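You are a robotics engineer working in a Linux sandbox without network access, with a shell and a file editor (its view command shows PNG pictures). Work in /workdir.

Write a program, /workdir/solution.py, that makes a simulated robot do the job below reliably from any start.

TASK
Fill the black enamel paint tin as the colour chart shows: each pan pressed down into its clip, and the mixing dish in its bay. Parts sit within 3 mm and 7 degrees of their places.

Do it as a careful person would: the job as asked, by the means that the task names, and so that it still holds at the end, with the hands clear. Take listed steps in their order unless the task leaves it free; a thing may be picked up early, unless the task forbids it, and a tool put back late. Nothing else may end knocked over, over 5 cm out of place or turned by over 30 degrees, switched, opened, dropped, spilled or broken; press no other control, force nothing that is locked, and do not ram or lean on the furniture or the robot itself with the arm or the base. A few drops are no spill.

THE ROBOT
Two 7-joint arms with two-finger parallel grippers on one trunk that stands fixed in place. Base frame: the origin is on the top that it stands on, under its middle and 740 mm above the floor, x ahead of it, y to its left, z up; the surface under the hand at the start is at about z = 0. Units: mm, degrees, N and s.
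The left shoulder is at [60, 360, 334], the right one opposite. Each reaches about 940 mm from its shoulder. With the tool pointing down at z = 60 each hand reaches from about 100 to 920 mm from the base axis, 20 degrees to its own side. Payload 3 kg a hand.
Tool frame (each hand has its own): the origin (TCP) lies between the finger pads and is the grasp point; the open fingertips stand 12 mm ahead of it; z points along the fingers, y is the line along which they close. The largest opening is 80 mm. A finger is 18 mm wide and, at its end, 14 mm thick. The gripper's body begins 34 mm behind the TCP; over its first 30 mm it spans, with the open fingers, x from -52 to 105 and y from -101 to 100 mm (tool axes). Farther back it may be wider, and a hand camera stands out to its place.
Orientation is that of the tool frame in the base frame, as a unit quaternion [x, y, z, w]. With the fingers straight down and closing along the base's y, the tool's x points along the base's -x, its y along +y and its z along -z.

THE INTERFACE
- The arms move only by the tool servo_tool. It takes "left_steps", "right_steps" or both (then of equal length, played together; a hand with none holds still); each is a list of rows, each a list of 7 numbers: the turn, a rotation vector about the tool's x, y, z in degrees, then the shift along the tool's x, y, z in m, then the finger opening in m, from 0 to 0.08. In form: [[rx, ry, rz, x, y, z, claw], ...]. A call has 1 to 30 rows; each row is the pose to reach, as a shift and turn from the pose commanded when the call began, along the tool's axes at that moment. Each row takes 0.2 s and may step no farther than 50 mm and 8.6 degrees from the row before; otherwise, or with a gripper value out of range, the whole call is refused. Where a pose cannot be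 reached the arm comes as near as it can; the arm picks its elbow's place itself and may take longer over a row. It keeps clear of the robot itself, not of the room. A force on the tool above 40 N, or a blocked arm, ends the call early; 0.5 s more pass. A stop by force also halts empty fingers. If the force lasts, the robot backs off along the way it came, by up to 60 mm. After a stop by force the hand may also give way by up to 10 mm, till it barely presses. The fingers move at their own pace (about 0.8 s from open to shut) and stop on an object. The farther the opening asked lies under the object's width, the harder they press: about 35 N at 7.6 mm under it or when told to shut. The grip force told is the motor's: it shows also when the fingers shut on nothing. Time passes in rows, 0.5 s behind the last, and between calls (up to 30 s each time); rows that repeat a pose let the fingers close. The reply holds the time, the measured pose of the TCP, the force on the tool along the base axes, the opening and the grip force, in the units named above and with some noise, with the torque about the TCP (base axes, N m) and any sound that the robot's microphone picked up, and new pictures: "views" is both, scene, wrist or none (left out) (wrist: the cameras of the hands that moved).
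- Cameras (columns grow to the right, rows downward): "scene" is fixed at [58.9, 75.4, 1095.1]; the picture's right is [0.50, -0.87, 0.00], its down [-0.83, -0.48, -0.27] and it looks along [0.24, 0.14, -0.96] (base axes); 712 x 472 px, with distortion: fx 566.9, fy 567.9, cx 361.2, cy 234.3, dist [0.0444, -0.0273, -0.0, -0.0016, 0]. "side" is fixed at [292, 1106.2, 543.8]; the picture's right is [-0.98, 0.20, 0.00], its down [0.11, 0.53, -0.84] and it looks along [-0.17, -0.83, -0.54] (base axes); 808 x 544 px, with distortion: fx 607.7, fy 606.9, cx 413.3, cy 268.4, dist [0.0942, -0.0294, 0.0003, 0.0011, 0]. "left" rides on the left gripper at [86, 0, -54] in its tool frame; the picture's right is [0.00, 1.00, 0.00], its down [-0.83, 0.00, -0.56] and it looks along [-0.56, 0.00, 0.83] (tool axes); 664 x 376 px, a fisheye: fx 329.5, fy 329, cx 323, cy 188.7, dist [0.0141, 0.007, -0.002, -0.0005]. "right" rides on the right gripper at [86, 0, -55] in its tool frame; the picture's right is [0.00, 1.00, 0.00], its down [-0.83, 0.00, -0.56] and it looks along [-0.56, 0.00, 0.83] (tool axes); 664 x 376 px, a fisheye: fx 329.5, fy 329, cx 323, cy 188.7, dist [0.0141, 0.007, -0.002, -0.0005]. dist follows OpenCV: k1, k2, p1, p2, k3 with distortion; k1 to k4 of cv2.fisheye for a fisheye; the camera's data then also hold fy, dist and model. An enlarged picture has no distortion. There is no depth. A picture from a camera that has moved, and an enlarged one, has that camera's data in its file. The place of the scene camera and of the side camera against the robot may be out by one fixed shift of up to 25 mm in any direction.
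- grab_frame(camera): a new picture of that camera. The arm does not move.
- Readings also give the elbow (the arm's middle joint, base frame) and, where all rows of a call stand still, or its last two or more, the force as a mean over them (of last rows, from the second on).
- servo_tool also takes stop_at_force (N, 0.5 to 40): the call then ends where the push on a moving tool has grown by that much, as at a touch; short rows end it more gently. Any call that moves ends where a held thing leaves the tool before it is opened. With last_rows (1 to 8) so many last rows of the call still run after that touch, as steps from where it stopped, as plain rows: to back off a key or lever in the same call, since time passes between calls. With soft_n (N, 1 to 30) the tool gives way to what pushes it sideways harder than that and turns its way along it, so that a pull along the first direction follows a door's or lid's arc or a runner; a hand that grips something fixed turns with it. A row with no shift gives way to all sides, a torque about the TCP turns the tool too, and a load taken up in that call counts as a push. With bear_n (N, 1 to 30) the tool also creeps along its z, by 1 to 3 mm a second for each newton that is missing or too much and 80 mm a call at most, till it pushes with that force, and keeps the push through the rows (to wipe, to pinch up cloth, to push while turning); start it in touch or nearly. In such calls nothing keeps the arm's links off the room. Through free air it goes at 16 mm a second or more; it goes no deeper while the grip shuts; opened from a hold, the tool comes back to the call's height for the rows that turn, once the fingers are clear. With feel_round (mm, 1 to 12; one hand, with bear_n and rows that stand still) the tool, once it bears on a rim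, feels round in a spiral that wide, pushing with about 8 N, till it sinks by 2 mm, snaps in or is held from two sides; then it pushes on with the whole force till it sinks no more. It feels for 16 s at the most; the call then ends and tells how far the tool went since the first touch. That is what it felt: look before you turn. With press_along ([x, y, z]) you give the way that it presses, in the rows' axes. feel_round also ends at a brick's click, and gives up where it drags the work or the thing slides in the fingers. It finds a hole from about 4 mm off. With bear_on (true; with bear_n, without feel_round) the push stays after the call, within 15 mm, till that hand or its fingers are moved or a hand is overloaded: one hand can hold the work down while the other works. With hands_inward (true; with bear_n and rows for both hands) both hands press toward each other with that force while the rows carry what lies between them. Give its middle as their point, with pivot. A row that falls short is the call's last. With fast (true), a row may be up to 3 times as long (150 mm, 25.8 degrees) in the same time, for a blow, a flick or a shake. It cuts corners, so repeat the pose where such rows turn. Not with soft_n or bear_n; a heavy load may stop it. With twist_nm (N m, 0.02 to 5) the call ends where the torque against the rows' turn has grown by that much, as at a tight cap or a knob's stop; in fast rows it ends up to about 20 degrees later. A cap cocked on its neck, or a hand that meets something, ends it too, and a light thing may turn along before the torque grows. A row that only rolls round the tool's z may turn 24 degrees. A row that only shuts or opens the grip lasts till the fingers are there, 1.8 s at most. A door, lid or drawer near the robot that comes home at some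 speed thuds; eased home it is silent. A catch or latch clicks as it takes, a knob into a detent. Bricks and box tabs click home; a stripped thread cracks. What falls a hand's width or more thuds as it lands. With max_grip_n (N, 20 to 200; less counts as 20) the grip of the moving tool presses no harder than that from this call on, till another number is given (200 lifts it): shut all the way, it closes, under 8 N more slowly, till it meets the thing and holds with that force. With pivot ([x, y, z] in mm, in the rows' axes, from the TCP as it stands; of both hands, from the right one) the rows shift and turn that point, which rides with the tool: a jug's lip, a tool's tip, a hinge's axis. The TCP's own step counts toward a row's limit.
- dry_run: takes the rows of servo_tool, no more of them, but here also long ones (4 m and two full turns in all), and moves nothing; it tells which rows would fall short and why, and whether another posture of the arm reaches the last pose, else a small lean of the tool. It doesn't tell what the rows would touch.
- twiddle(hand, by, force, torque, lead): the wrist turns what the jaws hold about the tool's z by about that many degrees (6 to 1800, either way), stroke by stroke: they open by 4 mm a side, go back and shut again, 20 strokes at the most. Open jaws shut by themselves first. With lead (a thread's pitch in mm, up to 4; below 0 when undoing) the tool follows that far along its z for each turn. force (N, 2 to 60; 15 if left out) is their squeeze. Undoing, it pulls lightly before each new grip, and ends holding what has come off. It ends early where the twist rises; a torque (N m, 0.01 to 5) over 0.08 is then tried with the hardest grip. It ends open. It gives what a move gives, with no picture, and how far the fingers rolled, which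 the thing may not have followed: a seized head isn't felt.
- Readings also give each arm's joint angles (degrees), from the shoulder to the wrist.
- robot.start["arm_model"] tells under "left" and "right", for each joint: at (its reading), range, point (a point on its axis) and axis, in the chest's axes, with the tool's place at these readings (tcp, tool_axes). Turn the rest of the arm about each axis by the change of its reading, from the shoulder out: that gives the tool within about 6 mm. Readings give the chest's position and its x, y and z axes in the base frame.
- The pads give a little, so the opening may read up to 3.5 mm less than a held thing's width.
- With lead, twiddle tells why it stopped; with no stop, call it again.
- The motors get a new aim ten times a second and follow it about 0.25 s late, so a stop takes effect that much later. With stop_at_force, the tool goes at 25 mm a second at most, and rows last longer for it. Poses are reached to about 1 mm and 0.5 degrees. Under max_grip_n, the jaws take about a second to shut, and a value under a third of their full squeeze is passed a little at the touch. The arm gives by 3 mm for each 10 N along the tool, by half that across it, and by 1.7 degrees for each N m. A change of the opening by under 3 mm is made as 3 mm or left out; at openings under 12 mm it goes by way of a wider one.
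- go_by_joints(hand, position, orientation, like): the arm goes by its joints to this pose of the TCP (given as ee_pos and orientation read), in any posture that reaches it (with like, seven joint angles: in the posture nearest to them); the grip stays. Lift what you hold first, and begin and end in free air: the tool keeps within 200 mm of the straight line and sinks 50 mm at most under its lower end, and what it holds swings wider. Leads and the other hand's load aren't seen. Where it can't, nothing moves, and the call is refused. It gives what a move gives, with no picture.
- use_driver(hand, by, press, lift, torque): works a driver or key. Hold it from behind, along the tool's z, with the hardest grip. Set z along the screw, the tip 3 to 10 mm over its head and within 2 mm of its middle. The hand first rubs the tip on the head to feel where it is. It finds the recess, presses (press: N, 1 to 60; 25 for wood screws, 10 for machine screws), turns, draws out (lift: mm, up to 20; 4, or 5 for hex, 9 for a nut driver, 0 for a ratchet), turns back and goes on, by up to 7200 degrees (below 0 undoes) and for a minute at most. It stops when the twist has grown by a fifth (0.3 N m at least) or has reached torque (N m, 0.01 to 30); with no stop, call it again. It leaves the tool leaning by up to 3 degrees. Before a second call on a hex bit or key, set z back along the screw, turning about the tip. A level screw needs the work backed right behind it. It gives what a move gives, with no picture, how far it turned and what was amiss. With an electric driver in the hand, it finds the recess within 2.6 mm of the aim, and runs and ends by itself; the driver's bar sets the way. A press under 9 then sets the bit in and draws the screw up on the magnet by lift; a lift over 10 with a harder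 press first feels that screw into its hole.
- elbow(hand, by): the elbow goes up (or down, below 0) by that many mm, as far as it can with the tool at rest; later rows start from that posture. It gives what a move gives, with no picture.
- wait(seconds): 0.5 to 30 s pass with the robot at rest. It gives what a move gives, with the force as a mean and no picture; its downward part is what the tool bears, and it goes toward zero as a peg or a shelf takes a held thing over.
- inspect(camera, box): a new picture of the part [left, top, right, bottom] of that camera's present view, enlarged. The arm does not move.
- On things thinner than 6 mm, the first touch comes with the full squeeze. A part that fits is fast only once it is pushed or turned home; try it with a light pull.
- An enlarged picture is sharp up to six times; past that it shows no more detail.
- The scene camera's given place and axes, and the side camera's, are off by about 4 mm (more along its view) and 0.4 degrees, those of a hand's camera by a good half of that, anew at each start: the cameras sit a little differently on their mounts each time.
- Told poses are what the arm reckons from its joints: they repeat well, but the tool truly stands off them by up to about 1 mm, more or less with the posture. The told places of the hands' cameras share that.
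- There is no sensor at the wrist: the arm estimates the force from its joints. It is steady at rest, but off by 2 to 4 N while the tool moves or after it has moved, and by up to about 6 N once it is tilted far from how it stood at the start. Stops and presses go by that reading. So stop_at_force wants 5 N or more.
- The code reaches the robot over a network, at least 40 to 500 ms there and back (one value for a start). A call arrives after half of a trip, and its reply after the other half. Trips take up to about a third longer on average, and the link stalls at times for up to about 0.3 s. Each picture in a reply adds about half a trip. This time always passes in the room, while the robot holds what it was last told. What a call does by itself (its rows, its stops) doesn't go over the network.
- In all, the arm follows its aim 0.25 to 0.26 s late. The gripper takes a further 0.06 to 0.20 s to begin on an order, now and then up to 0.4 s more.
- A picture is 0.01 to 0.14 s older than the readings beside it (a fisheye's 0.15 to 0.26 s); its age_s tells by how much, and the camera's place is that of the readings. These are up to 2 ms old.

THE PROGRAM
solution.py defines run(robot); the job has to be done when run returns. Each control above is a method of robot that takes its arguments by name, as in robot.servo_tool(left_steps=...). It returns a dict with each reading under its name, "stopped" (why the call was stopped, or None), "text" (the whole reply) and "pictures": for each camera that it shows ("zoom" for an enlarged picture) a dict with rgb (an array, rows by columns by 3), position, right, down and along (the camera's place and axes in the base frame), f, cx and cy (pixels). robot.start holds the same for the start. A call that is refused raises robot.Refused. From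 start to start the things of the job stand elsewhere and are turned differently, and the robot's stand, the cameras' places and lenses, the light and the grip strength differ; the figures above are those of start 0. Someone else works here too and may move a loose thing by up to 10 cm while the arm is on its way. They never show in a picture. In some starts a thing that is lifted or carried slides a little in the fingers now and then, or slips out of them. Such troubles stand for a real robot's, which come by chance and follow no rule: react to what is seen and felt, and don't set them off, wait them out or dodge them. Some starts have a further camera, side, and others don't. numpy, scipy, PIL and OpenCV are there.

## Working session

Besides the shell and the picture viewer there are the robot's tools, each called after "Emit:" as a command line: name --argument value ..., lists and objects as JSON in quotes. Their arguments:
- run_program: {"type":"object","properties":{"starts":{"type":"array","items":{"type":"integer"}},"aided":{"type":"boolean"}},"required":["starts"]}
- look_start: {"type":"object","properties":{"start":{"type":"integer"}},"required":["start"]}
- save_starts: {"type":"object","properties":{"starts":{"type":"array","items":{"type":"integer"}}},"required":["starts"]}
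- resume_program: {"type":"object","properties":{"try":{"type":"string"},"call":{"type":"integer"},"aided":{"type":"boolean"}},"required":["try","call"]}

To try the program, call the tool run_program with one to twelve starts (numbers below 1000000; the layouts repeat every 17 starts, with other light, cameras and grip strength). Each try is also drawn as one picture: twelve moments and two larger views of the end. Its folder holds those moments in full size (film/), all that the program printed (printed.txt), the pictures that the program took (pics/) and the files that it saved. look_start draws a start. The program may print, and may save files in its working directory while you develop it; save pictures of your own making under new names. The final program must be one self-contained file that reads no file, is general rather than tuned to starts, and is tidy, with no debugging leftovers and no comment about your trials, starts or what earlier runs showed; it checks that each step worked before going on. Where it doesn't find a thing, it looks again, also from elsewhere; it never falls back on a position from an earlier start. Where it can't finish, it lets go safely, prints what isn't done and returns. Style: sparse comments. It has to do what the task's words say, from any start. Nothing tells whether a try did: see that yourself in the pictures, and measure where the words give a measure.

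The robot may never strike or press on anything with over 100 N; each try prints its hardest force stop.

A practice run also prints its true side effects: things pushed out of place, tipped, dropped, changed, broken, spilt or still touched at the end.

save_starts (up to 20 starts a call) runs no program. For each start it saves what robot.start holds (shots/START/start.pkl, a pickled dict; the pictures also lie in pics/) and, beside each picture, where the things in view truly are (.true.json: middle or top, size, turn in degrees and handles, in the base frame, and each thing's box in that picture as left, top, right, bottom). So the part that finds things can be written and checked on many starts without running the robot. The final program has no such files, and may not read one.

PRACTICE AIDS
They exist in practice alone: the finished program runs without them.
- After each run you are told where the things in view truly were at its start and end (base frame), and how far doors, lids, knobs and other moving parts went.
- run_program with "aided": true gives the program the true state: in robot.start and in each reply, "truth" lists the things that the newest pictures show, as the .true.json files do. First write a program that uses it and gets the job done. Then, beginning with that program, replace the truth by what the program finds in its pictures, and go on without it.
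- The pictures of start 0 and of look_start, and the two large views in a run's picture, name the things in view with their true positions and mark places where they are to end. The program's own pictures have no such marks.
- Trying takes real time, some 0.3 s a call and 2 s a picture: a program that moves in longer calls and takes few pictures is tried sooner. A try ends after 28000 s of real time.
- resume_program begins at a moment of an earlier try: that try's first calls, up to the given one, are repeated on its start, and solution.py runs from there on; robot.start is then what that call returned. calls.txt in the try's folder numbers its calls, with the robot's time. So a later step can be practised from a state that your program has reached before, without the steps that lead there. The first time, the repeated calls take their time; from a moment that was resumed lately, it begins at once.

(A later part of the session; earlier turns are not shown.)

```bash
cd /workdir && cat src/00_head.py src/10_body.py src/20_room.py
```

```text
"""Fills the paint tin as the colour chart shows. Units: mm, degrees, N; all places in the base frame."""
from copy import copy
from dataclasses import dataclass
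from itertools import islice, product

import cv2
import numpy as np
from scipy import fft, ndimage
from scipy.optimize import linear_sum_assignment
from scipy.spatial import ConvexHull
from scipy.spatial.transform import Rotation

UP = np.array([0.0, 0.0, 1.0])


def turn(axis, angle):
    return Rotation.from_euler(axis, angle, degrees=True).as_matrix()


def pointing_down(yaw, lean=0.0, roll=0.0):
    """Tool axes that close along yaw + 90; a positive lean lifts the hand's camera."""
    return turn('z', yaw) @ np.diag([-1.0, 1.0, -1.0]) @ turn('y', lean) @ turn('x', roll)


def yaw_of(R):
    return np.degrees(np.arctan2(R[1, 0], R[0, 0]))


def wrap(angle, period=360.0):
    return (angle + period / 2) % period - period / 2


def norm(v):
    return np.linalg.norm(v, axis=-1)


# ---------------------------------------------------------------- the robot's shape and reach

def beads(a, b, radius, gap=0.8):
    a, b = np.array(a, float), np.array(b, float)
    count = int(np.ceil(norm(b - a) / (gap * radius))) + 1
    return [[*p, radius] for p in np.linspace(a, b, count)]


# Links 1 to 6 as capsules, with the arm stretched straight up from its foot.
LINKS = [
    (1, (0, 0, 170), (0, 0, 250), 58), (1, (0, -20, 270), (0, -72, 333), 57),
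    (2, (0, 20, 333), (0, 72, 333), 57), (2, (0, 45, 385), (0, 0, 445), 56), (2, (0, 0, 490), (0, 0, 490), 57),
    (3, (0, 0, 535), (0, 0, 575), 57), (3, (40, 30, 612), (82, 56, 649), 55),
    (4, (82, -56, 649), (40, -30, 688), 55), (4, (0, 0, 725), (0, 0, 765), 56),
    (5, (0, 0, 800), (0, 25, 835), 54), (5, (0, 65, 875), (0, 92, 985), 36), (5, (0, 40, 1033), (0, 82, 1033), 48),
    (6, (0, 0, 1033), (-45, 0, 1033), 47), (6, (-88, 0, 995), (-88, 0, 1045), 47)]
HAND = np.array(
    beads((0, 0, -165), (0, 0, -135), 45) + beads((0, -62, -128), (0, 62, -128), 33)
    + beads((0, -72, -92), (0, 72, -92), 29) + beads((0, -80, -68), (0, 80, -68), 23)
    + beads((0, -85, -52), (0, 85, -52), 18) + beads((-10, -93, -43), (-10, 93, -43), 9, 2.5)
    + beads((10, -93, -43), (10, 93, -43), 9, 2.5) + [[0, y, -108, 18] for y in (-88, 88)]
    + [[-45, y, z, 8] for y in (-8, 8) for z in (-55, -68, -80)]
    + beads((40, 0, -95), (72, 0, -80), 9) + [[92, 0, -69, 21]])
FINGER = np.array(
    [[x, y, z, 1] for x, z in ((-8.2, 11.2), (0, 11.2), (8.2, 11.2), (-8.2, 3), (8.2, 3), (-8.2, -6), (8.2, -6))
     for y in (1, 7.5, 14)] + [[x, 14, -13, 6] for x in (-4, 4)] + [[0, 17, -27, 11]], float)


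def hand_balls(opening):
    finger = FINGER + [0, opening / 2, 0, 0]
    return np.concatenate([HAND, finger, finger * [1, -1, 1, 1]])


class Solid:
    """A box with rounded upright edges."""

    def __init__(self, centre, size, R=np.eye(3), rounding=0.0, margin=0.0):
        self.centre, self.half, self.R = np.array(centre, float), np.array(size) / 2, R
        self.rounding, self.margin = rounding, margin

    def distance(self, points):
        d = np.abs((points - self.centre) @ self.R) - self.half + [self.rounding, self.rounding, 0]
        flat = norm(np.maximum(d[..., :2], 0)) + np.minimum(d[..., :2].max(-1), 0) - self.rounding
        outside = np.hypot(np.maximum(flat, 0), np.maximum(d[..., 2], 0))
        return outside + np.minimum(np.maximum(flat, d[..., 2]), 0) - self.margin

    def blocks(self, eye, points):
        """Whether the box stands between the eye and each point."""
        start, way = (eye - self.centre) @ self.R, (points - eye) @ self.R + 1e-9
        one, other = (-self.half - start) / way, (self.half - start) / way
        return np.minimum(one, other).max(-1).clip(0) < np.maximum(one, other).min(-1).clip(max=1)


class Arm:
    def __init__(self, name, model, chest):
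        self.name = name
        self.low, self.high = np.array(model['range'], float).T
        self.points = np.array(model['point']) + chest
        self.axes = np.array(model['axis']) / norm(np.array(model['axis']))[:, None]
        self.tcp = np.array(model['tcp']) + chest
        self.tool_axes = Rotation.from_matrix(np.array(model['tool_axes']).T).as_matrix()
        R, t = self.frames(-np.array([model['at']], float))
        self.tcp, self.tool_axes = R[7][0] @ self.tcp + t[7][0], R[7][0] @ self.tool_axes
        self.points = np.array([R[i][0] @ self.points[i] + t[i][0] for i in range(7)])
        self.axes = np.array([R[i][0] @ self.axes[i] for i in range(7)])
        self.foot = self.points[0] * [1, 1, 0]
        self.sense = np.sign(self.axes[0, 2])
        balls = [(link, ball) for link, a, b, radius in LINKS for ball in beads(a, b, radius)]
        self.link = np.array([link for link, _ in balls])
        self.body = np.array([ball for _, ball in balls]) * [1, self.sense, 1, 1] + [*self.foot, 0]

    def frames(self, q):
        R, t = [np.tile(np.eye(3), (len(q), 1, 1))], [np.zeros((len(q), 3))]
        for i in range(7):
            step = Rotation.from_rotvec(np.radians(q[:, i, None]) * self.axes[i]).as_matrix()
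            t.append(t[-1] + np.einsum('nij,nj->ni', R[-1], self.points[i] - step @ self.points[i]))
            R.append(R[-1] @ step)
        return R, t

    def tool(self, q):
        R, t = self.frames(np.atleast_2d(q))
        return R[7] @ self.tcp + t[7], R[7] @ self.tool_axes

    def balls(self, q):
        R, t = self.frames(q)
        return np.stack([R[link] @ ball[:3] + t[link] for link, ball in zip(self.link, self.body)], 1)

    def slack(self, q):
        return np.minimum(q - self.low, self.high - q)

    def solve(self, place, axes, q, rounds=60, ease=1.0):
        """Damped inverse kinematics for a batch of poses, easing the joints off their limits."""
        q = np.clip(np.array(q, float), self.low + 2, self.high - 2)
        for k in range(rounds + 1):
            R, t = self.frames(q)
            tcp = R[7] @ self.tcp + t[7]
            twist = Rotation.from_matrix(axes @ (R[7] @ self.tool_axes).transpose(0, 2, 1)).as_rotvec()
            error = np.concatenate([place - tcp, 250 * twist], 1)
            if k == rounds:
                return q, (norm(error) < 0.5) & (self.slack(q).min(1) > 1.9)
            about = np.stack([R[i] @ self.axes[i] for i in range(7)], 1)
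            through = np.stack([R[i] @ self.points[i] + t[i] for i in range(7)], 1)
            J = np.radians(np.concatenate([np.cross(about, tcp[:, None] - through), 250 * about], 2))
            away = np.exp((self.low - q) / 7) - np.exp((q - self.high) / 7)
            push = 6 * ease * away * (k < rounds - 8)
            weighted = J / (1 + 30 * away ** 2)[..., None]
            system = J.transpose(0, 2, 1) @ weighted + 0.03 * np.eye(6)
            error -= np.einsum('nji,nj->ni', J, push)
            step = (weighted @ np.linalg.solve(system, error[..., None]))[..., 0] + push
            step *= np.minimum(1, 15 / (np.abs(step).max(1, keepdims=True) + 1e-9))
            q = np.clip(q + step, self.low + 2, self.high - 2)

    def postures(self, place, axes):
        """Joint solutions from several elbow swings; gives them with the index of their pose."""
        place, axes = np.array(place, float), np.array(axes)
        wrist = place - 200 * axes[:, :, 2] - self.foot
        bearing = self.sense * np.degrees(np.arctan2(wrist[:, 1], wrist[:, 0]))
        seeds = []
        for swing in (0, 45, -45, 85, -85):
            q = np.tile([swing, 15 + abs(swing) / 5, -swing, 140, swing, 35, 0.0], (len(place), 1))
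            q[:, 0] = wrap(q[:, 0] + bearing)
            tool = self.tool(q)[1]
            left = Rotation.from_matrix(tool.transpose(0, 2, 1) @ axes).as_quat()
            roll = np.degrees(2 * np.arctan2(left[:, 2], left[:, 3])) * np.sign(self.axes[6] @ self.tool_axes[:, 2])
            middle = (self.low[6] + self.high[6]) / 2
            q[:, 6] = middle + wrap(roll - middle)
            seeds.append(q)
        index = np.tile(np.arange(len(place)), len(seeds))
        q, ok = self.solve(place[index], axes[index], np.concatenate(seeds))
        return q[ok], index[ok]

    def strain(self, q):
        near_limit = (40 * np.exp(-self.slack(q) / 5)).sum(1)
        stretched = 30 * np.exp((27 - q[:, 3]) / 8)
        return near_limit + stretched + (np.abs(q[:, 2]) + np.abs(q[:, 4])) / 25


def fixtures(arms):
    """The camera post, the arms' feet, and the bounds of the workplace ahead and to the right."""
    solids = [Solid((0, 0, 28), (94, 94, 56), rounding=47), Solid((0, 0, 70), (72, 72, 36), rounding=30),
              Solid((-12, 0, 96), (160, 52, 22)), Solid((-85, 0, 540), (50, 50, 900), turn('y', -11), 25),
              Solid((1185, 0, 500), (1000, 4000, 3000)), Solid((0, -1100, 500), (4000, 1000, 3000))]
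    for arm in arms:
        solids += [Solid(arm.foot + [0, 0, 20], (144, 144, 40), rounding=72),
                   Solid(arm.foot + [0, 0, 70], (130, 130, 140), rounding=65),
                   Solid(arm.foot + [-65, 0, 50], (170, 150, 100), rounding=40),
                   Solid(arm.foot + [-55, 0, 7], (200, 190, 14), rounding=25)]
    return solids


# ---------------------------------------------------------------- obstacles and ways round them

class Room:
    """What the arms must keep clear of."""

    def __init__(self, arms):
        self.arms = arms
        # The arms' own control holds the hands this far off their bases.
        bases = [Solid(arm.foot + 75 * UP, (204, 204, 160), rounding=102) for arm in arms.values()]
        self.solids = {'fixtures': fixtures(arms.values()), 'bases': bases}
        self.joints, self.refused = {}, []
        self.clutter = None

    def gaps(self, centres, radius, ignore=()):
        """The least distance to any thing for each row of balls, up to 30 mm."""
        points, size = centres.reshape(-1, 3), np.tile(radius + 2 * (radius > 5), len(centres))
        gap = np.minimum(points[:, 2] - size - 0.5, 30)
        low = np.flatnonzero(points[:, 2] - size < 60)
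        for key, solids in self.solids.items():
            for solid in () if key in ignore else solids:
                reach = np.abs(solid.R) @ solid.half + solid.margin + 30
                near = low if solid.centre[2] + reach[2] < 60 else np.arange(len(points))
                near = near[(np.abs(points[near] - solid.centre) < reach + size[near, None]).all(1)]
                gap[near] = np.minimum(gap[near], solid.distance(points[near]) - size[near])
        if self.clutter is not None:
            gap = np.minimum(gap, self.clutter.distance(points) - size)
        return gap.reshape(len(centres), -1).min(1)

    def hand_gaps(self, tools, opening, ignore=()):
        balls = hand_balls(opening)
        return self.gaps(np.array([tool(balls[:, :3]) for tool in tools]), balls[:, 3], ignore)

    def clearance(self, arm, q, opening, load=None, ignore=(), other=None):
        """The least distance to the things and to the robot itself for each posture."""
        place, axes = arm.tool(q)
        hand = hand_balls(opening) if load is None else np.concatenate([hand_balls(opening), load])
        body = arm.balls(q)
        centres = np.concatenate([body, place[:, None] + hand[:, :3] @ axes.transpose(0, 2, 1)], 1)
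        radius = np.concatenate([arm.body[:, 3], hand[:, 3]])
        link = np.concatenate([arm.link, np.full(len(hand), 7)])
        gap = self.gaps(centres[:, link > 2], radius[link > 2], ignore)

        def between(a, b, b_radius):
            mine = centres[:, a]
            square = (mine ** 2).sum(2)[..., None] + (b ** 2).sum(2)[:, None] - 2 * mine @ b.transpose(0, 2, 1)
            return (np.sqrt(np.maximum(square, 0)) - radius[a, None] - b_radius).min((1, 2))

        big = radius > 5
        gap = np.minimum(gap, between(big & (link >= 5), body[:, arm.link <= 2], arm.body[arm.link <= 2, 3]))
        forearm = (arm.link > 2) & (arm.body[:, 2] < 950)
        gap = np.minimum(gap, between(big & (link == 7), body[:, forearm], arm.body[forearm, 3]))
        mate = self.mate(arm)
        at = np.array([self.joints[mate.name] if other is None else other], float)
        place, axes = mate.tool(at)
        theirs = np.concatenate([mate.balls(at)[0], place + HAND[:, :3] @ axes[0].T, place])
        return np.minimum(gap, between(big, theirs[None], np.r_[mate.body[:, 3], HAND[:, 3], 55] + 16))

    def shadowed(self, arm, q, lines):
        """Whether the robot or the chart stands in a line of sight, for each posture."""
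        mate = self.mate(arm)
        gap = np.min([solid.distance(lines) for key in ('fixtures', 'chart') for solid in self.solids.get(key, ())], 0)
        for who, balls in ((arm, arm.balls(q)), (mate, mate.balls(np.array([self.joints[mate.name]])))):
            gap = np.minimum(gap, (norm(lines[:, :, None] - balls[:, None]) - who.body[:, 3]).min(2))
        return gap.min(1) < 6

    def robot_balls(self):
        balls = beads((0, 0, 30), (0, 0, 90), 52) + beads((-10, 0, 130), (-90, 0, 550), 30) + [[45, 0, 96, 32]]
        for name, arm in self.arms.items():
            balls += beads(arm.foot + 40 * UP, arm.foot + 100 * UP, 70)
            balls += np.c_[arm.balls(self.joints[name][None])[0], arm.body[:, 3] + 4].tolist()
        return np.array(balls)

    def was_refused(self, arm, q):
        return any(name == arm.name and np.abs(q - old).max() < 12 for name, old in self.refused)

    def mate(self, arm):
        return self.arms['left' if arm.name == 'right' else 'right']

    def route(self, arm, start, goal, opening, load=None, ignore=()):
        """Postures to pass from start to goal: level and low if that is clear, else higher, else searched for."""
        def gaps(q):
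            return self.clearance(arm, q, opening, load, ignore)

        ends = np.array([start, goal])
        end_gaps, end_places = gaps(ends), arm.tool(ends)[0]

        def clear(path):
            q = np.concatenate([np.linspace(a, b, int(np.abs(b - a).max() / 1.5) + 2) for a, b in zip(path, path[1:])])
            away = norm(arm.tool(q)[0][:, None] - end_places)
            return (gaps(q) > np.minimum(9, (np.minimum(end_gaps, 9) - 1.5 + away / 12).min(1))).all()

        share = np.linspace(0, 1, int(np.abs(goal - start).max() / 50) + 2)
        even = start + share[:, None] * (goal - start)
        place, axes = arm.tool(even)
        place[:, 2] = np.interp(share, [0, 1], end_places[:, 2])
        for lift in (0, 30, 70, 130, 220):
            q, ok = arm.solve(place + lift * UP, axes, even, 25, 0.3)
            inner = list(np.where(ok[:, None], q, even)[slice(1, -1) if lift == 0 else slice(None)])
            if clear([start, *inner, goal]):
                path = [start, *inner, goal]
                return path[1:] if load is not None and lift == 0 else shorten(path, clear)[1:]
        path = search(arm, start, goal, clear)
        return path and shorten(path, clear)[1:]


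def shorten(path, clear):
    short, i = [path[0]], 0
    while i < len(path) - 1:
        i = next((j for j in range(len(path) - 1, i + 1, -1) if clear([path[i], path[j]])), i + 1)
        short.append(path[i])
    return short


def search(arm, start, goal, clear):
    """Grows a tree of postures from each end until they meet."""
    rng = np.random.default_rng(1)
    weight = np.array([1, 1, 0.7, 0.8, 0.4, 0.4, 0.25])
    trees = [[[start]], [[goal]]]

    def grow(tree, aim, reach):
        branch = min(tree, key=lambda b: norm((b[-1] - aim) * weight))
        share = min(1, reach / (norm((aim - branch[-1]) * weight) + 1e-6))
        step = branch[-1] + share * (aim - branch[-1])
        if not clear([branch[-1], step]):
            return None
        tree.append(branch + [step])
        return tree[-1]

    for k in range(700):
        mine, theirs = trees[k % 2], trees[1 - k % 2]
        aim = start + rng.random() * (goal - start) + rng.normal(size=7) * rng.uniform(8, 45)
        branch = grow(mine, np.clip(aim, arm.low + 4, arm.high - 4), rng.uniform(5, 30))
        while branch and (joined := grow(theirs, branch[-1], 25)):
            if np.allclose(joined[-1], branch[-1]):
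                path = branch + joined[-2::-1]
                return path[::-1] if k % 2 else path
    return None
```

```bash
cd /workdir && cat src/30_camera.py src/35_shape.py src/40_things.py src/45_clutter.py
```

```text
# ---------------------------------------------------------------- pictures

class View:
    """A picture with its camera."""

    def __init__(self, picture, shift=0.0):
        self.rgb = np.asarray(picture['rgb'])
        self.origin = np.array(picture['position'], float) + shift
        self.axes = np.array([picture['right'], picture['down'], picture['along']], float).T
        self.focal = np.array([picture['f'], picture.get('fy', picture['f'])])
        self.middle = np.array([picture['cx'], picture['cy']])
        self.fisheye = picture['dist'] if picture.get('model') == 'fisheye' else None
        self.size = np.array(self.rgb.shape[1::-1])
        self.hidden = np.zeros(self.rgb.shape[:2], np.uint8)
        self.level = max(np.percentile(self.rgb[::4, ::4], 85), 60.0)

    def pixels(self, points):
        local = (np.asarray(points) - self.origin) @ self.axes
        if self.fisheye is None:
            return local[..., :2] / np.maximum(local[..., 2:], 1e-3) * self.focal + self.middle
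        off = norm(local[..., :2]) + 1e-9
        angle = np.minimum(np.arctan2(off, local[..., 2]), 1.4)
        angle = angle * np.polyval([*self.fisheye[::-1], 1], angle ** 2)
        return local[..., :2] * (angle / off)[..., None] * self.focal + self.middle

    def hide(self, balls):
        """Masks what the balls cover."""
        ring = np.linspace(0, 2 * np.pi, 14)[:, None]
        for ball in balls:
            sight = ball[:3] - self.origin
            if sight @ self.axes[:, 2] > ball[3]:
                across = np.linalg.svd(sight[None])[2][1:] * ball[3]
                outline = self.pixels(ball[:3] + np.cos(ring) * across[0] + np.sin(ring) * across[1])
                cv2.fillPoly(self.hidden, [np.clip(outline, -9999, 9999).astype(np.int32)], 1)

    def sees(self, points):
        at = np.round(self.pixels(points)).clip(-1, self.size).astype(int)
        inside = ((at >= 2) & (at < self.size - 2)).all(-1)
        at = at * inside[..., None]
        return inside & (self.hidden[at[..., 1], at[..., 0]] == 0)

    def sample(self, points, image=None):
        at = self.pixels(points).astype(np.float32)
        image = self.rgb if image is None else image
        return cv2.remap(image, at[..., 0], at[..., 1], cv2.INTER_LINEAR, borderMode=cv2.BORDER_REPLICATE)

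    def slide(self, points, height):
        """Where the lines of sight to points meet a level."""
        sight = points - self.origin
        return self.origin + sight * (height - self.origin[2]) / sight[..., 2:]


def sheet(centre, size, pitch, R=np.eye(3)):
    """A grid of points in the x-y plane of a frame."""
    u, v = (np.arange(-side / 2, side / 2 + 1e-6, pitch) for side in size)
    return centre + u[None, :, None] * R[:, 0] + v[:, None, None] * R[:, 1]


# ---------------------------------------------------------------- finding shapes by their edges

@dataclass(eq=False)
class Pose:
    centre: np.ndarray
    R: np.ndarray

    def __call__(self, points):
        return self.centre + np.asarray(points, float) @ self.R.T

    def local(self, points):
        return (points - self.centre) @ self.R

    def __matmul__(self, other):
        return Pose(self(other.centre), self.R @ other.R)

    def inverse(self):
        return Pose(self.local(np.zeros(3)), self.R.T)

    def moved(self, shift=0.0, spin=0.0):
        return Pose(self.centre + shift, self.R @ turn('z', spin))

    def solid(self, size, centre=(0, 0, 0), **options):
        """A box that stands on a point of this frame."""
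        return Solid(self(np.add(centre, size[2] / 2 * UP)), size, self.R, **options)


def outline(centre, size, sign=0, facing=0, sides='xy', trim=0.0):
    """Edges of a level rectangle. Sign 1 is brighter inside; facing 1 shows only from outside, -1 from inside."""
    edges = []
    for axis, side in product(map('xy'.index, sides), (-1, 1)):
        across, along = side * np.eye(3)[axis], np.eye(3)[1 - axis]
        edges.append((centre + across * size[axis] / 2, along * (size[1 - axis] - 2 * trim), across, sign, facing))
    return edges


class Shape:
    def __init__(self, edges, piece=15.0):
        pieces = [(middle + span * ((k + 0.5) / count - 0.5), span / count, *rest) for middle, span, *rest in edges
                  for count in [int(np.ceil(norm(span) / piece))] for k in range(count)]
        self.middle, self.span, self.across, self.sign, self.facing = map(np.array, zip(*pieces))

    def search(self, view, centre, size, pitch, yaws, least, tolerance=1.0):
        """Level poses where the picture's edges run like the shape's, with their scores."""
        ground = sheet(centre, (size, size), pitch)
        sharp = max(pitch * view.focal[0] / norm(view.origin - centre) / 2.5, 0.3)
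        image = view.sample(ground, cv2.GaussianBlur(view.rgb.astype(np.float32), (0, 0), sharp))
        slope = (cv2.Scharr(image, -1, 1, 0) + 1j * cv2.Scharr(image, -1, 0, 1)) / (32 * view.level)
        tensor = (slope ** 2).mean(2) * view.sees(ground)
        tensor = ndimage.gaussian_filter(tensor / (np.abs(tensor) + 0.025 ** 2), tolerance / pitch)
        side = fft.next_fast_len(len(ground) + int(norm(self.middle[:, :2]).max() / pitch) + 2)
        spectrum = fft.fft2(tensor.astype(np.complex64), (side, side))
        top = self.facing == 0
        points = (self.middle[top] + np.linspace(-0.45, 0.45, 10)[:, None, None] * self.span[top]) @ [1, 1j, 0]
        weight = np.tile((self.across[top] @ [1, 1j, 0]) ** 2 * norm(self.span[top]), (10, 1))
        best, angle = np.zeros(tensor.shape), np.zeros(tensor.shape)
        for yaw in yaws:
            spin = np.exp(1j * np.radians(yaw))
            at = points * spin / pitch
            kernel = np.zeros((side, side), np.complex64)
            np.add.at(kernel, (np.round(at.imag).astype(int), np.round(at.real).astype(int)), weight * spin ** 2)
            score = fft.ifft2(spectrum * fft.fft2(kernel).conj()).real[:len(best), :len(best)] / np.abs(weight).sum()
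            angle[score > best] = yaw
            best = np.maximum(best, score)
        peaks = np.argwhere((best > least) & (best == ndimage.maximum_filter(best, int(12 / pitch) + 1)))
        found = [(best[i, j], Pose(ground[i, j] * [1, 1, 0], turn('z', angle[i, j]))) for i, j in peaks]
        return sorted(found, key=lambda peak: -peak[0])

    def responses(self, view, pose, offsets, covers):
        """How strong each visible piece's edge is at offsets across it."""
        middle, span, across = pose(self.middle), self.span @ pose.R.T, self.across @ pose.R.T
        sight = middle - view.origin
        normal = np.cross(span, sight)
        gain = (normal * across).sum(1)
        seen = view.sees(middle + span / 2) & view.sees(middle - span / 2) & (np.abs(gain) > 0.2 * norm(normal))
        seen &= self.facing * (sight * across).sum(1) <= -0.1 * norm(sight) * np.abs(self.facing)
        for solid, share in product(covers, (-0.4, 0.4)):
            seen &= ~solid.blocks(view.origin, middle + share * span)
        if not seen.any():
            return None
        grid = (middle[seen, None, None] + np.linspace(-0.47, 0.47, 16)[:, None, None] * span[seen, None, None]
                + offsets[:, None] * across[seen, None, None])
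        profile = view.sample(grid.reshape(-1, len(offsets), 3)).reshape(*grid.shape).mean(1)
        step = offsets[1] - offsets[0]
        blur = max(0.8 * np.median(norm(sight[seen])) / view.focal[0], 0.12, 0.6 * step)
        slope = ndimage.gaussian_filter1d(profile, blur / step, 1, order=1) * blur / step / view.level
        sign = self.sign[seen, None]
        strength = np.sqrt((slope ** 2).mean(2)) * (sign * slope.mean(2) <= 0)
        return strength / (strength + 0.04), middle[seen], normal[seen] / gain[seen, None], seen

    def fit(self, views, pose, shifts, turns, covers=(), finest=0.2):
        """Moves the pose within the given shifts (vectors) and turns (rotation vectors) to where the edges are."""
        twists = np.array([[*shift, 0, 0, 0] for shift in shifts] + [[0, 0, 0, *np.radians(t)] for t in turns], float)
        steps = np.array(list(product(np.linspace(-1, 1, 9 if len(twists) < 5 else 5), repeat=len(twists))))
        while True:
            spread = norm(twists[:, :3]).max()
            offsets = np.linspace(-1, 1, 97) * (2.5 * spread + 1)
            found = [r for view in views if (r := self.responses(view, pose, offsets, covers))]
            if not found:
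                return pose, np.zeros(1)
            strength, middle, normal, _ = map(np.concatenate, zip(*found))
            strength = ndimage.maximum_filter1d(strength, 1 + 2 * int(spread / 6 / (offsets[1] - offsets[0])), 1)
            moved = steps @ twists @ np.c_[normal, np.cross(middle - pose.centre, normal)].T
            at = np.clip((moved - offsets[0]) / (offsets[1] - offsets[0]), 0, len(offsets) - 1.001)
            rows, index = np.arange(len(middle)), at.astype(int)
            met = strength[rows, index] * (index + 1 - at) + strength[rows, index + 1] * (at - index)
            best = np.argmax(met.mean(1) - 0.003 * (steps ** 2).sum(1) * min(spread, 1))
            twist = steps[best] @ twists
            pose = Pose(pose.centre + twist[:3], Rotation.from_rotvec(twist[3:]).as_matrix() @ pose.R)
            if spread <= finest:
                return pose, met[best]
            twists = twists * 0.4

    def settle(self, views, pose, shift, yaw, height=0.0, covers=(), finest=0.2):
        """Fits a level pose; its height may change along the first view's line of sight."""
        sight = views[0].origin - pose.centre
        shifts = [pose.R[:, 0] * shift, pose.R[:, 1] * shift] + [sight * height / sight[2]] * (height > 0)
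        return self.fit(views, pose, shifts, [UP * yaw], covers, finest)


# ---------------------------------------------------------------- the things of the job

PAN_SIZE, DISH_SIZE = np.array([19.0, 30.0, 12.0]), np.array([40.0, 100.0, 14.0])
PLATE, TRAY = 8.0, 6.0

# The tin's x runs toward the dish, its y toward the hinge. Places 0 to 7 are the hinge row, 16 is the bay.
PITCH, ROW, BAY = 22.4, 25.05, 16
PLACES = np.array([[-29.57 + PITCH * (k - 3.5), v, PLATE] for v in (ROW, -ROW) for k in range(8)] + [[98.1, 0, 6.3]])
DIVIDERS = np.array([[-29.57 + PITCH * (k - 4), v, 12.1] for v in (ROW, -ROW) for k in range(9)])
GUIDES = [([98.1 + u, v, 11.9], (2.75, 14)) for u in (-22.3, 22.3) for v in (-40, 40)]
RAILS = [([98.1, v, 11.9], (48, 2.75)) for v in (-52.1, 52.1)]
TIN = Shape(outline([0, 0, 20.8], (260, 120.7), 1, trim=9) + outline([-29.57, 0, PLATE], (187.3, 98.9), trim=2)
            + [edge for place in DIVIDERS for edge in outline(place, (1.3, 21), sides='x')]
            + [edge for place in PLACES[:BAY] for edge in outline(place + 6 * UP, (9, 34.2), sides='y')]
            + [edge for place, size in GUIDES for edge in outline(place, size, 1, sides='x')]
            + [edge for place, size in RAILS for edge in outline(place, size, 1, sides='y')], 22)

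PAN_OUTLINE = Shape(outline([0, 0, 12], (18.1, 29.1), trim=1.5), 30)
PAN = Shape(outline([0, 0, 12], (18.8, 29.7), 1, trim=1) + outline([0, 0, 12], (17, 27.9), -1, trim=1), 10)
HELD_PAN = Shape(outline([0, 0, 12], (17, 27.9), -1, trim=1.5) + outline([0, 0, 12], (19, 30), sides='x', trim=3), 7)
DISH = Shape(outline([0, 0, 14], (39.8, 99.8), 1, trim=3)
             + [edge for v in (-32, 0, 32) for edge in outline([0, v, 14], (32.4, 29.3), trim=6)], 20)

# The chart is a leaning A3 card; its x runs along its foot, its y up its face.
CHART_LEAN = turn('z', -90) @ turn('x', 59.5)
SWATCHES = np.array([[-175.3 + 41 * k, v, 0] for v in (195.5, 97) for k in range(8)])
CHART = Shape([edge for place in SWATCHES for edge in outline(place, (35.5, 69.5), -1, trim=3)]
              + outline([0, 148.5, 0], (420, 297), 1, trim=10), 70)
CHART_ROW = Shape([edge for a in SWATCHES[:8, 0] for edge in outline([0, -a, 0], (16, 35.5), sides='y')])


def patch(view, pose, centre, size, pitch=1.0):
    """The colours seen on a rectangle of a thing."""
    points = sheet(pose(centre), size, pitch, pose.R)
    return view.sample(points)[view.sees(points)].astype(float)


def find_chart(view):
    """The chart's pose and the colours of its sixteen places relative to its paper."""
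    best, row = (0, None), CHART_LEAN @ [0, SWATCHES[0, 1], 0]
    middle = view.origin * [0, 1, 0] + [600, 0, row[2] + 5]
    for _, pose in CHART_ROW.search(view, middle, 900, 2.5, range(-45, 46, 2), 0.25, 2.5)[:8]:
        pose = Pose(pose(5 * UP - row * [1, 0, 0]), pose.R @ CHART_LEAN)
        for shift in (20, 6):
            pose, met = CHART.settle([view], pose, shift, shift / 6, finest=1)
        best = max(best, (met.sum() / len(CHART.sign), pose), key=lambda found: found[0])
    score, pose = best
    if score < 0.4 or not view.sees(pose(SWATCHES)).all():
        return None
    paper = [np.percentile(patch(view, pose, [a, 153, 0], (41, 20), 2), 80, axis=0) for a in SWATCHES[:, 0]]
    paint = [np.median(patch(view, pose, place, (18, 40), 2), 0) for place in SWATCHES]
    return pose, np.array(paint) / paper, score


def find_tin(views, covers=()):
    """The tin's pose and how well it fits, from whole pictures."""
    best = (0, None)
    for view in views:
        below = view.origin * [1, 1, 0] + 14 * UP
        for _, pose in TIN.search(view, below, 620, 2.5, range(0, 360, 3), 0.2, 2.0)[:2]:
            for spin in (0, 180):
                fitted, met = TIN.settle([view], Pose(pose.centre, pose.R @ turn('z', spin)), 8, 3, 3, covers, 1)
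                best = max(best, (met.sum() / len(TIN.sign), fitted), key=lambda found: found[0])
    return best


@dataclass(eq=False)
class Part:
    """A pan, or the dish if it has no colour."""
    pose: Pose
    colour: np.ndarray = None
    on_tray: bool = False
    blur: float = 0.0

    @property
    def size(self):
        return DISH_SIZE if self.colour is None else PAN_SIZE

    @property
    def shape(self):
        return DISH if self.colour is None else PAN

    def span(self, spin):
        """The width between the fingers; along its length the dish is held by its two cross walls."""
        return self.size[0] if spin % 180 else 34.7 if self.colour is None else self.size[1]


def blur_at(view, pose):
    sight = view.origin - pose.centre
    return norm(sight) ** 3 / sight[2] ** 2


def read_pan(view, pose):
    """The pan with its paint's colour relative to the white rim, if a pan lies there paint up."""
    inside = patch(view, pose, 12 * UP, (13, 24))
    sides = PAN_OUTLINE.middle[:, None] + np.linspace(-0.5, 0.5, 16)[:, None] * PAN_OUTLINE.span[:, None]
    rings = [pose(sides + PAN_OUTLINE.across[:, None] * offset) for offset in (-2.5, -0.3, 0, 0.3, 2.5, 9)]
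    if len(inside) < 250 or view.sees(rings[2]).mean() < 0.9:
        return None
    rings = np.array([np.median(view.sample(ring), 1) for ring in rings], float)
    white = np.sort(rings[1:4].max(0), 0)[1:].mean(0) + 1
    rings, inside = rings / white, inside / white
    paint, rim, ground = np.median(inside, 0), rings[1:4].max(0).min(1), np.median(rings[5].mean(1))
    even = inside.std(0).mean() < 0.06 and np.abs(rings[0] - paint).mean(1).max() < 0.08
    coloured = (rim - rings[0].min(1)).min() > 0.2
    pale = (rim - rings[4].min(1)).min() > 0.15 and ground < 0.8 and paint.min() > 0.6
    return Part(pose, paint, ground < 0.4, blur_at(view, pose)) if even and (coloured or pale) else None


def find_pans(view, centre, size):
    found = []
    for _, pose in PAN_OUTLINE.search(view, centre * [1, 1, 0] + 15 * UP, size, 0.9, range(0, 180, 6), 0.42)[:40]:
        pose, _ = PAN.settle([view], Pose(pose.centre + 3 * UP, pose.R), 2.5, 6, finest=0.4)
        if seen := read_pan(view, pose):
            pose.centre = view.slide(pose(12 * UP), 12 + TRAY * seen.on_tray) - 12 * UP
            found.append(seen)
    return found


def find_dish(view, centre, size):
    """The best fit of the dish and its score."""
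    best = (0, None)
    for _, pose in DISH.search(view, centre * [1, 1, 0] + 18 * UP, size, 1.5, range(0, 180, 3), 0.35, 1.5)[:4]:
        pose, met = DISH.settle([view], Pose(pose.centre + 4 * UP, pose.R), 3, 3, 5, finest=0.4)
        body = np.concatenate([patch(view, pose, [u, 0, 14], (1, 90)) for u in (-18, 18)])
        if len(met) == len(DISH.sign) and np.median(body) > 0.7 * view.level:
            best = max(best, (np.sort(met)[:-6].mean(), pose), key=lambda found: found[0])
    return best


def colour_gaps(paints, swatches):
    """How unlike each paint is to each swatch of the chart; brightness counts less than hue."""
    gap = np.array(paints)[:, None] - (0.075 + 0.75 * swatches)
    return norm(gap - 0.55 * gap.mean(2, keepdims=True))


def pads(opening):
    """The borders of the black finger pads in the tool's frame."""
    edges = [((9, 9.12, 2.5), (0, 0, 11), (0, 1, 0)), ((0, 7.32, -5.3), (14, 0, 0), (0, 1, 0)),
             ((6.5, 4.5, 12.57), (0, 6, 0), (0, 0, 1)), ((-9, 4.5, -4.12), (0, 6, 0), (0, 0, -1))]
    return Shape([(np.add(middle, [0, opening / 2, 0]) * side, np.array(span), across * side, -1, 0)
                  for middle, span, across in edges for side in np.array([[1, 1, 1], [1, -1, 1]])], 6)


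def disc(radius):
    return cv2.getStructuringElement(cv2.MORPH_ELLIPSE, (2 * radius + 1,) * 2)


class Clutter:
    """A height map of all else on the bench: the trays' rims, and what the pictures have not shown to be free."""
    CELL, RIM = 2.0, 10.5
    HEIGHTS = np.array([RIM, 44, 56, 68, 80, 92, 104, 128, 164, 200, 248, 296])

    def __init__(self):
        self.ground = sheet(np.array([300, 200, self.RIM - 1]), (1000, 1800), self.CELL)
        self.rims = np.zeros(self.ground.shape[:2], bool)
        self.rim_view, self.tops = np.zeros((2, *self.rims.shape))

    def cells(self, points):
        at = np.round((points[..., :2] - self.ground[0, 0, :2]) / self.CELL).astype(int)
        return at[..., 1].clip(0, self.rims.shape[0] - 1), at[..., 0].clip(0, self.rims.shape[1] - 1)

    def add_rims(self, view):
        """Rims are narrow strips of wood colour."""
        sight = view.origin - self.ground
        quality = view.sees(self.ground) * (sight[..., 2] / norm(sight)) ** 2 / norm(sight)
        colour = view.sample(self.ground, cv2.GaussianBlur(view.rgb, (0, 0), 1)).astype(np.float32) + 12
        warmth = np.log(colour[..., 0] / colour[..., 2])
        strip = (cv2.morphologyEx(warmth, cv2.MORPH_TOPHAT, disc(3)) > 0.2) & (quality > 0)
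        strip &= warmth > np.log(np.median((view.rgb[..., 0] + 12.0) / (view.rgb[..., 2] + 12.0))) + 0.2
        pieces, _ = ndimage.label(strip, np.ones((3, 3)))
        better = quality > 0.9 * self.rim_view
        self.rims[better] = ((np.bincount(pieces.ravel()) > 22)[pieces] & strip)[better]
        self.rim_view = np.maximum(self.rim_view, quality)

    def carve(self, views, flat, tall):
        """Keeps the space that is unseen, or is seen mostly against edges that no known thing explains."""
        known = self.rims.astype(np.uint8)
        for solid in flat + tall:
            corners = solid.centre + np.array(list(product((-1, 1), repeat=3))) * solid.half @ solid.R.T
            cv2.fillConvexPoly(known, cv2.convexHull(np.int32(self.cells(corners)[::-1]).T.copy()), 1)
        known = cv2.dilate(known, disc(8)) > 0
        voxels = (self.ground[::3, ::3][~known[::3, ::3]] + np.arange(26, 290, 12)[:, None, None] * UP).reshape(-1, 3)
        voxels = voxels[voxels[:, 2] < np.where(voxels[:, 0] > 500, 290, 130)]
        plain, edged, explained, unseen = votes = np.zeros((4, len(voxels)), int)
        for view in views:
            image = cv2.GaussianBlur(view.rgb.astype(np.float32), (0, 0), 1.3)
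            slope = np.sqrt((cv2.Scharr(image, -1, 1, 0) ** 2 + cv2.Scharr(image, -1, 0, 1) ** 2).mean(2)) / 32
            behind = known | ndimage.binary_dilation(
                np.any([solid.blocks(view.origin, self.ground) for solid in tall], 0), iterations=8)
            edge = (view.sample(self.ground, slope) > 0.016 * view.level) & ~behind
            kind = np.where(behind, 2, cv2.morphologyEx(cv2.dilate(np.uint8(edge), disc(2)), cv2.MORPH_CLOSE, disc(5)))
            kind[~view.sees(self.ground) | (norm(self.ground - view.origin) > 2 * view.origin[2])] = 3
            kind[[0, -1]] = kind[:, [0, -1]] = 3
            index = np.flatnonzero(voxels[:, 2] < view.origin[2] - 20)
            votes[kind[self.cells(view.slide(voxels[index], self.RIM))], index] += 1
        taken = voxels[(edged > 3 * plain) & (edged >= explained) | (plain + explained == 0)]
        tops, feet = np.zeros((2, *known.shape))
        np.maximum.at(tops, self.cells(taken), taken[:, 2] + 6)
        feet[self.cells(taken[taken[:, 2] < 55])] = 1
        feet = cv2.morphologyEx(cv2.dilate(feet, np.ones((3, 3))), cv2.MORPH_OPEN, disc(3))
        self.tops = cv2.dilate(tops, np.ones((3, 3))) * cv2.dilate(feet, disc(15))

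    def update(self):
        layers = [self.rims] + [self.tops > below for below in self.HEIGHTS[:-1]]
        self.gaps = np.stack([cv2.distanceTransform(1 - np.uint8(layer), cv2.DIST_L2, 5) for layer in layers], -1)
        self.gaps = np.minimum(self.gaps, 500) * self.CELL - self.CELL / 2

    def distance(self, points):
        flat, above = self.gaps[self.cells(points)], points[..., 2:] - self.HEIGHTS
        return (np.hypot(flat.clip(0), above.clip(0)) + np.maximum(flat, above).clip(max=0)).min(-1)
```

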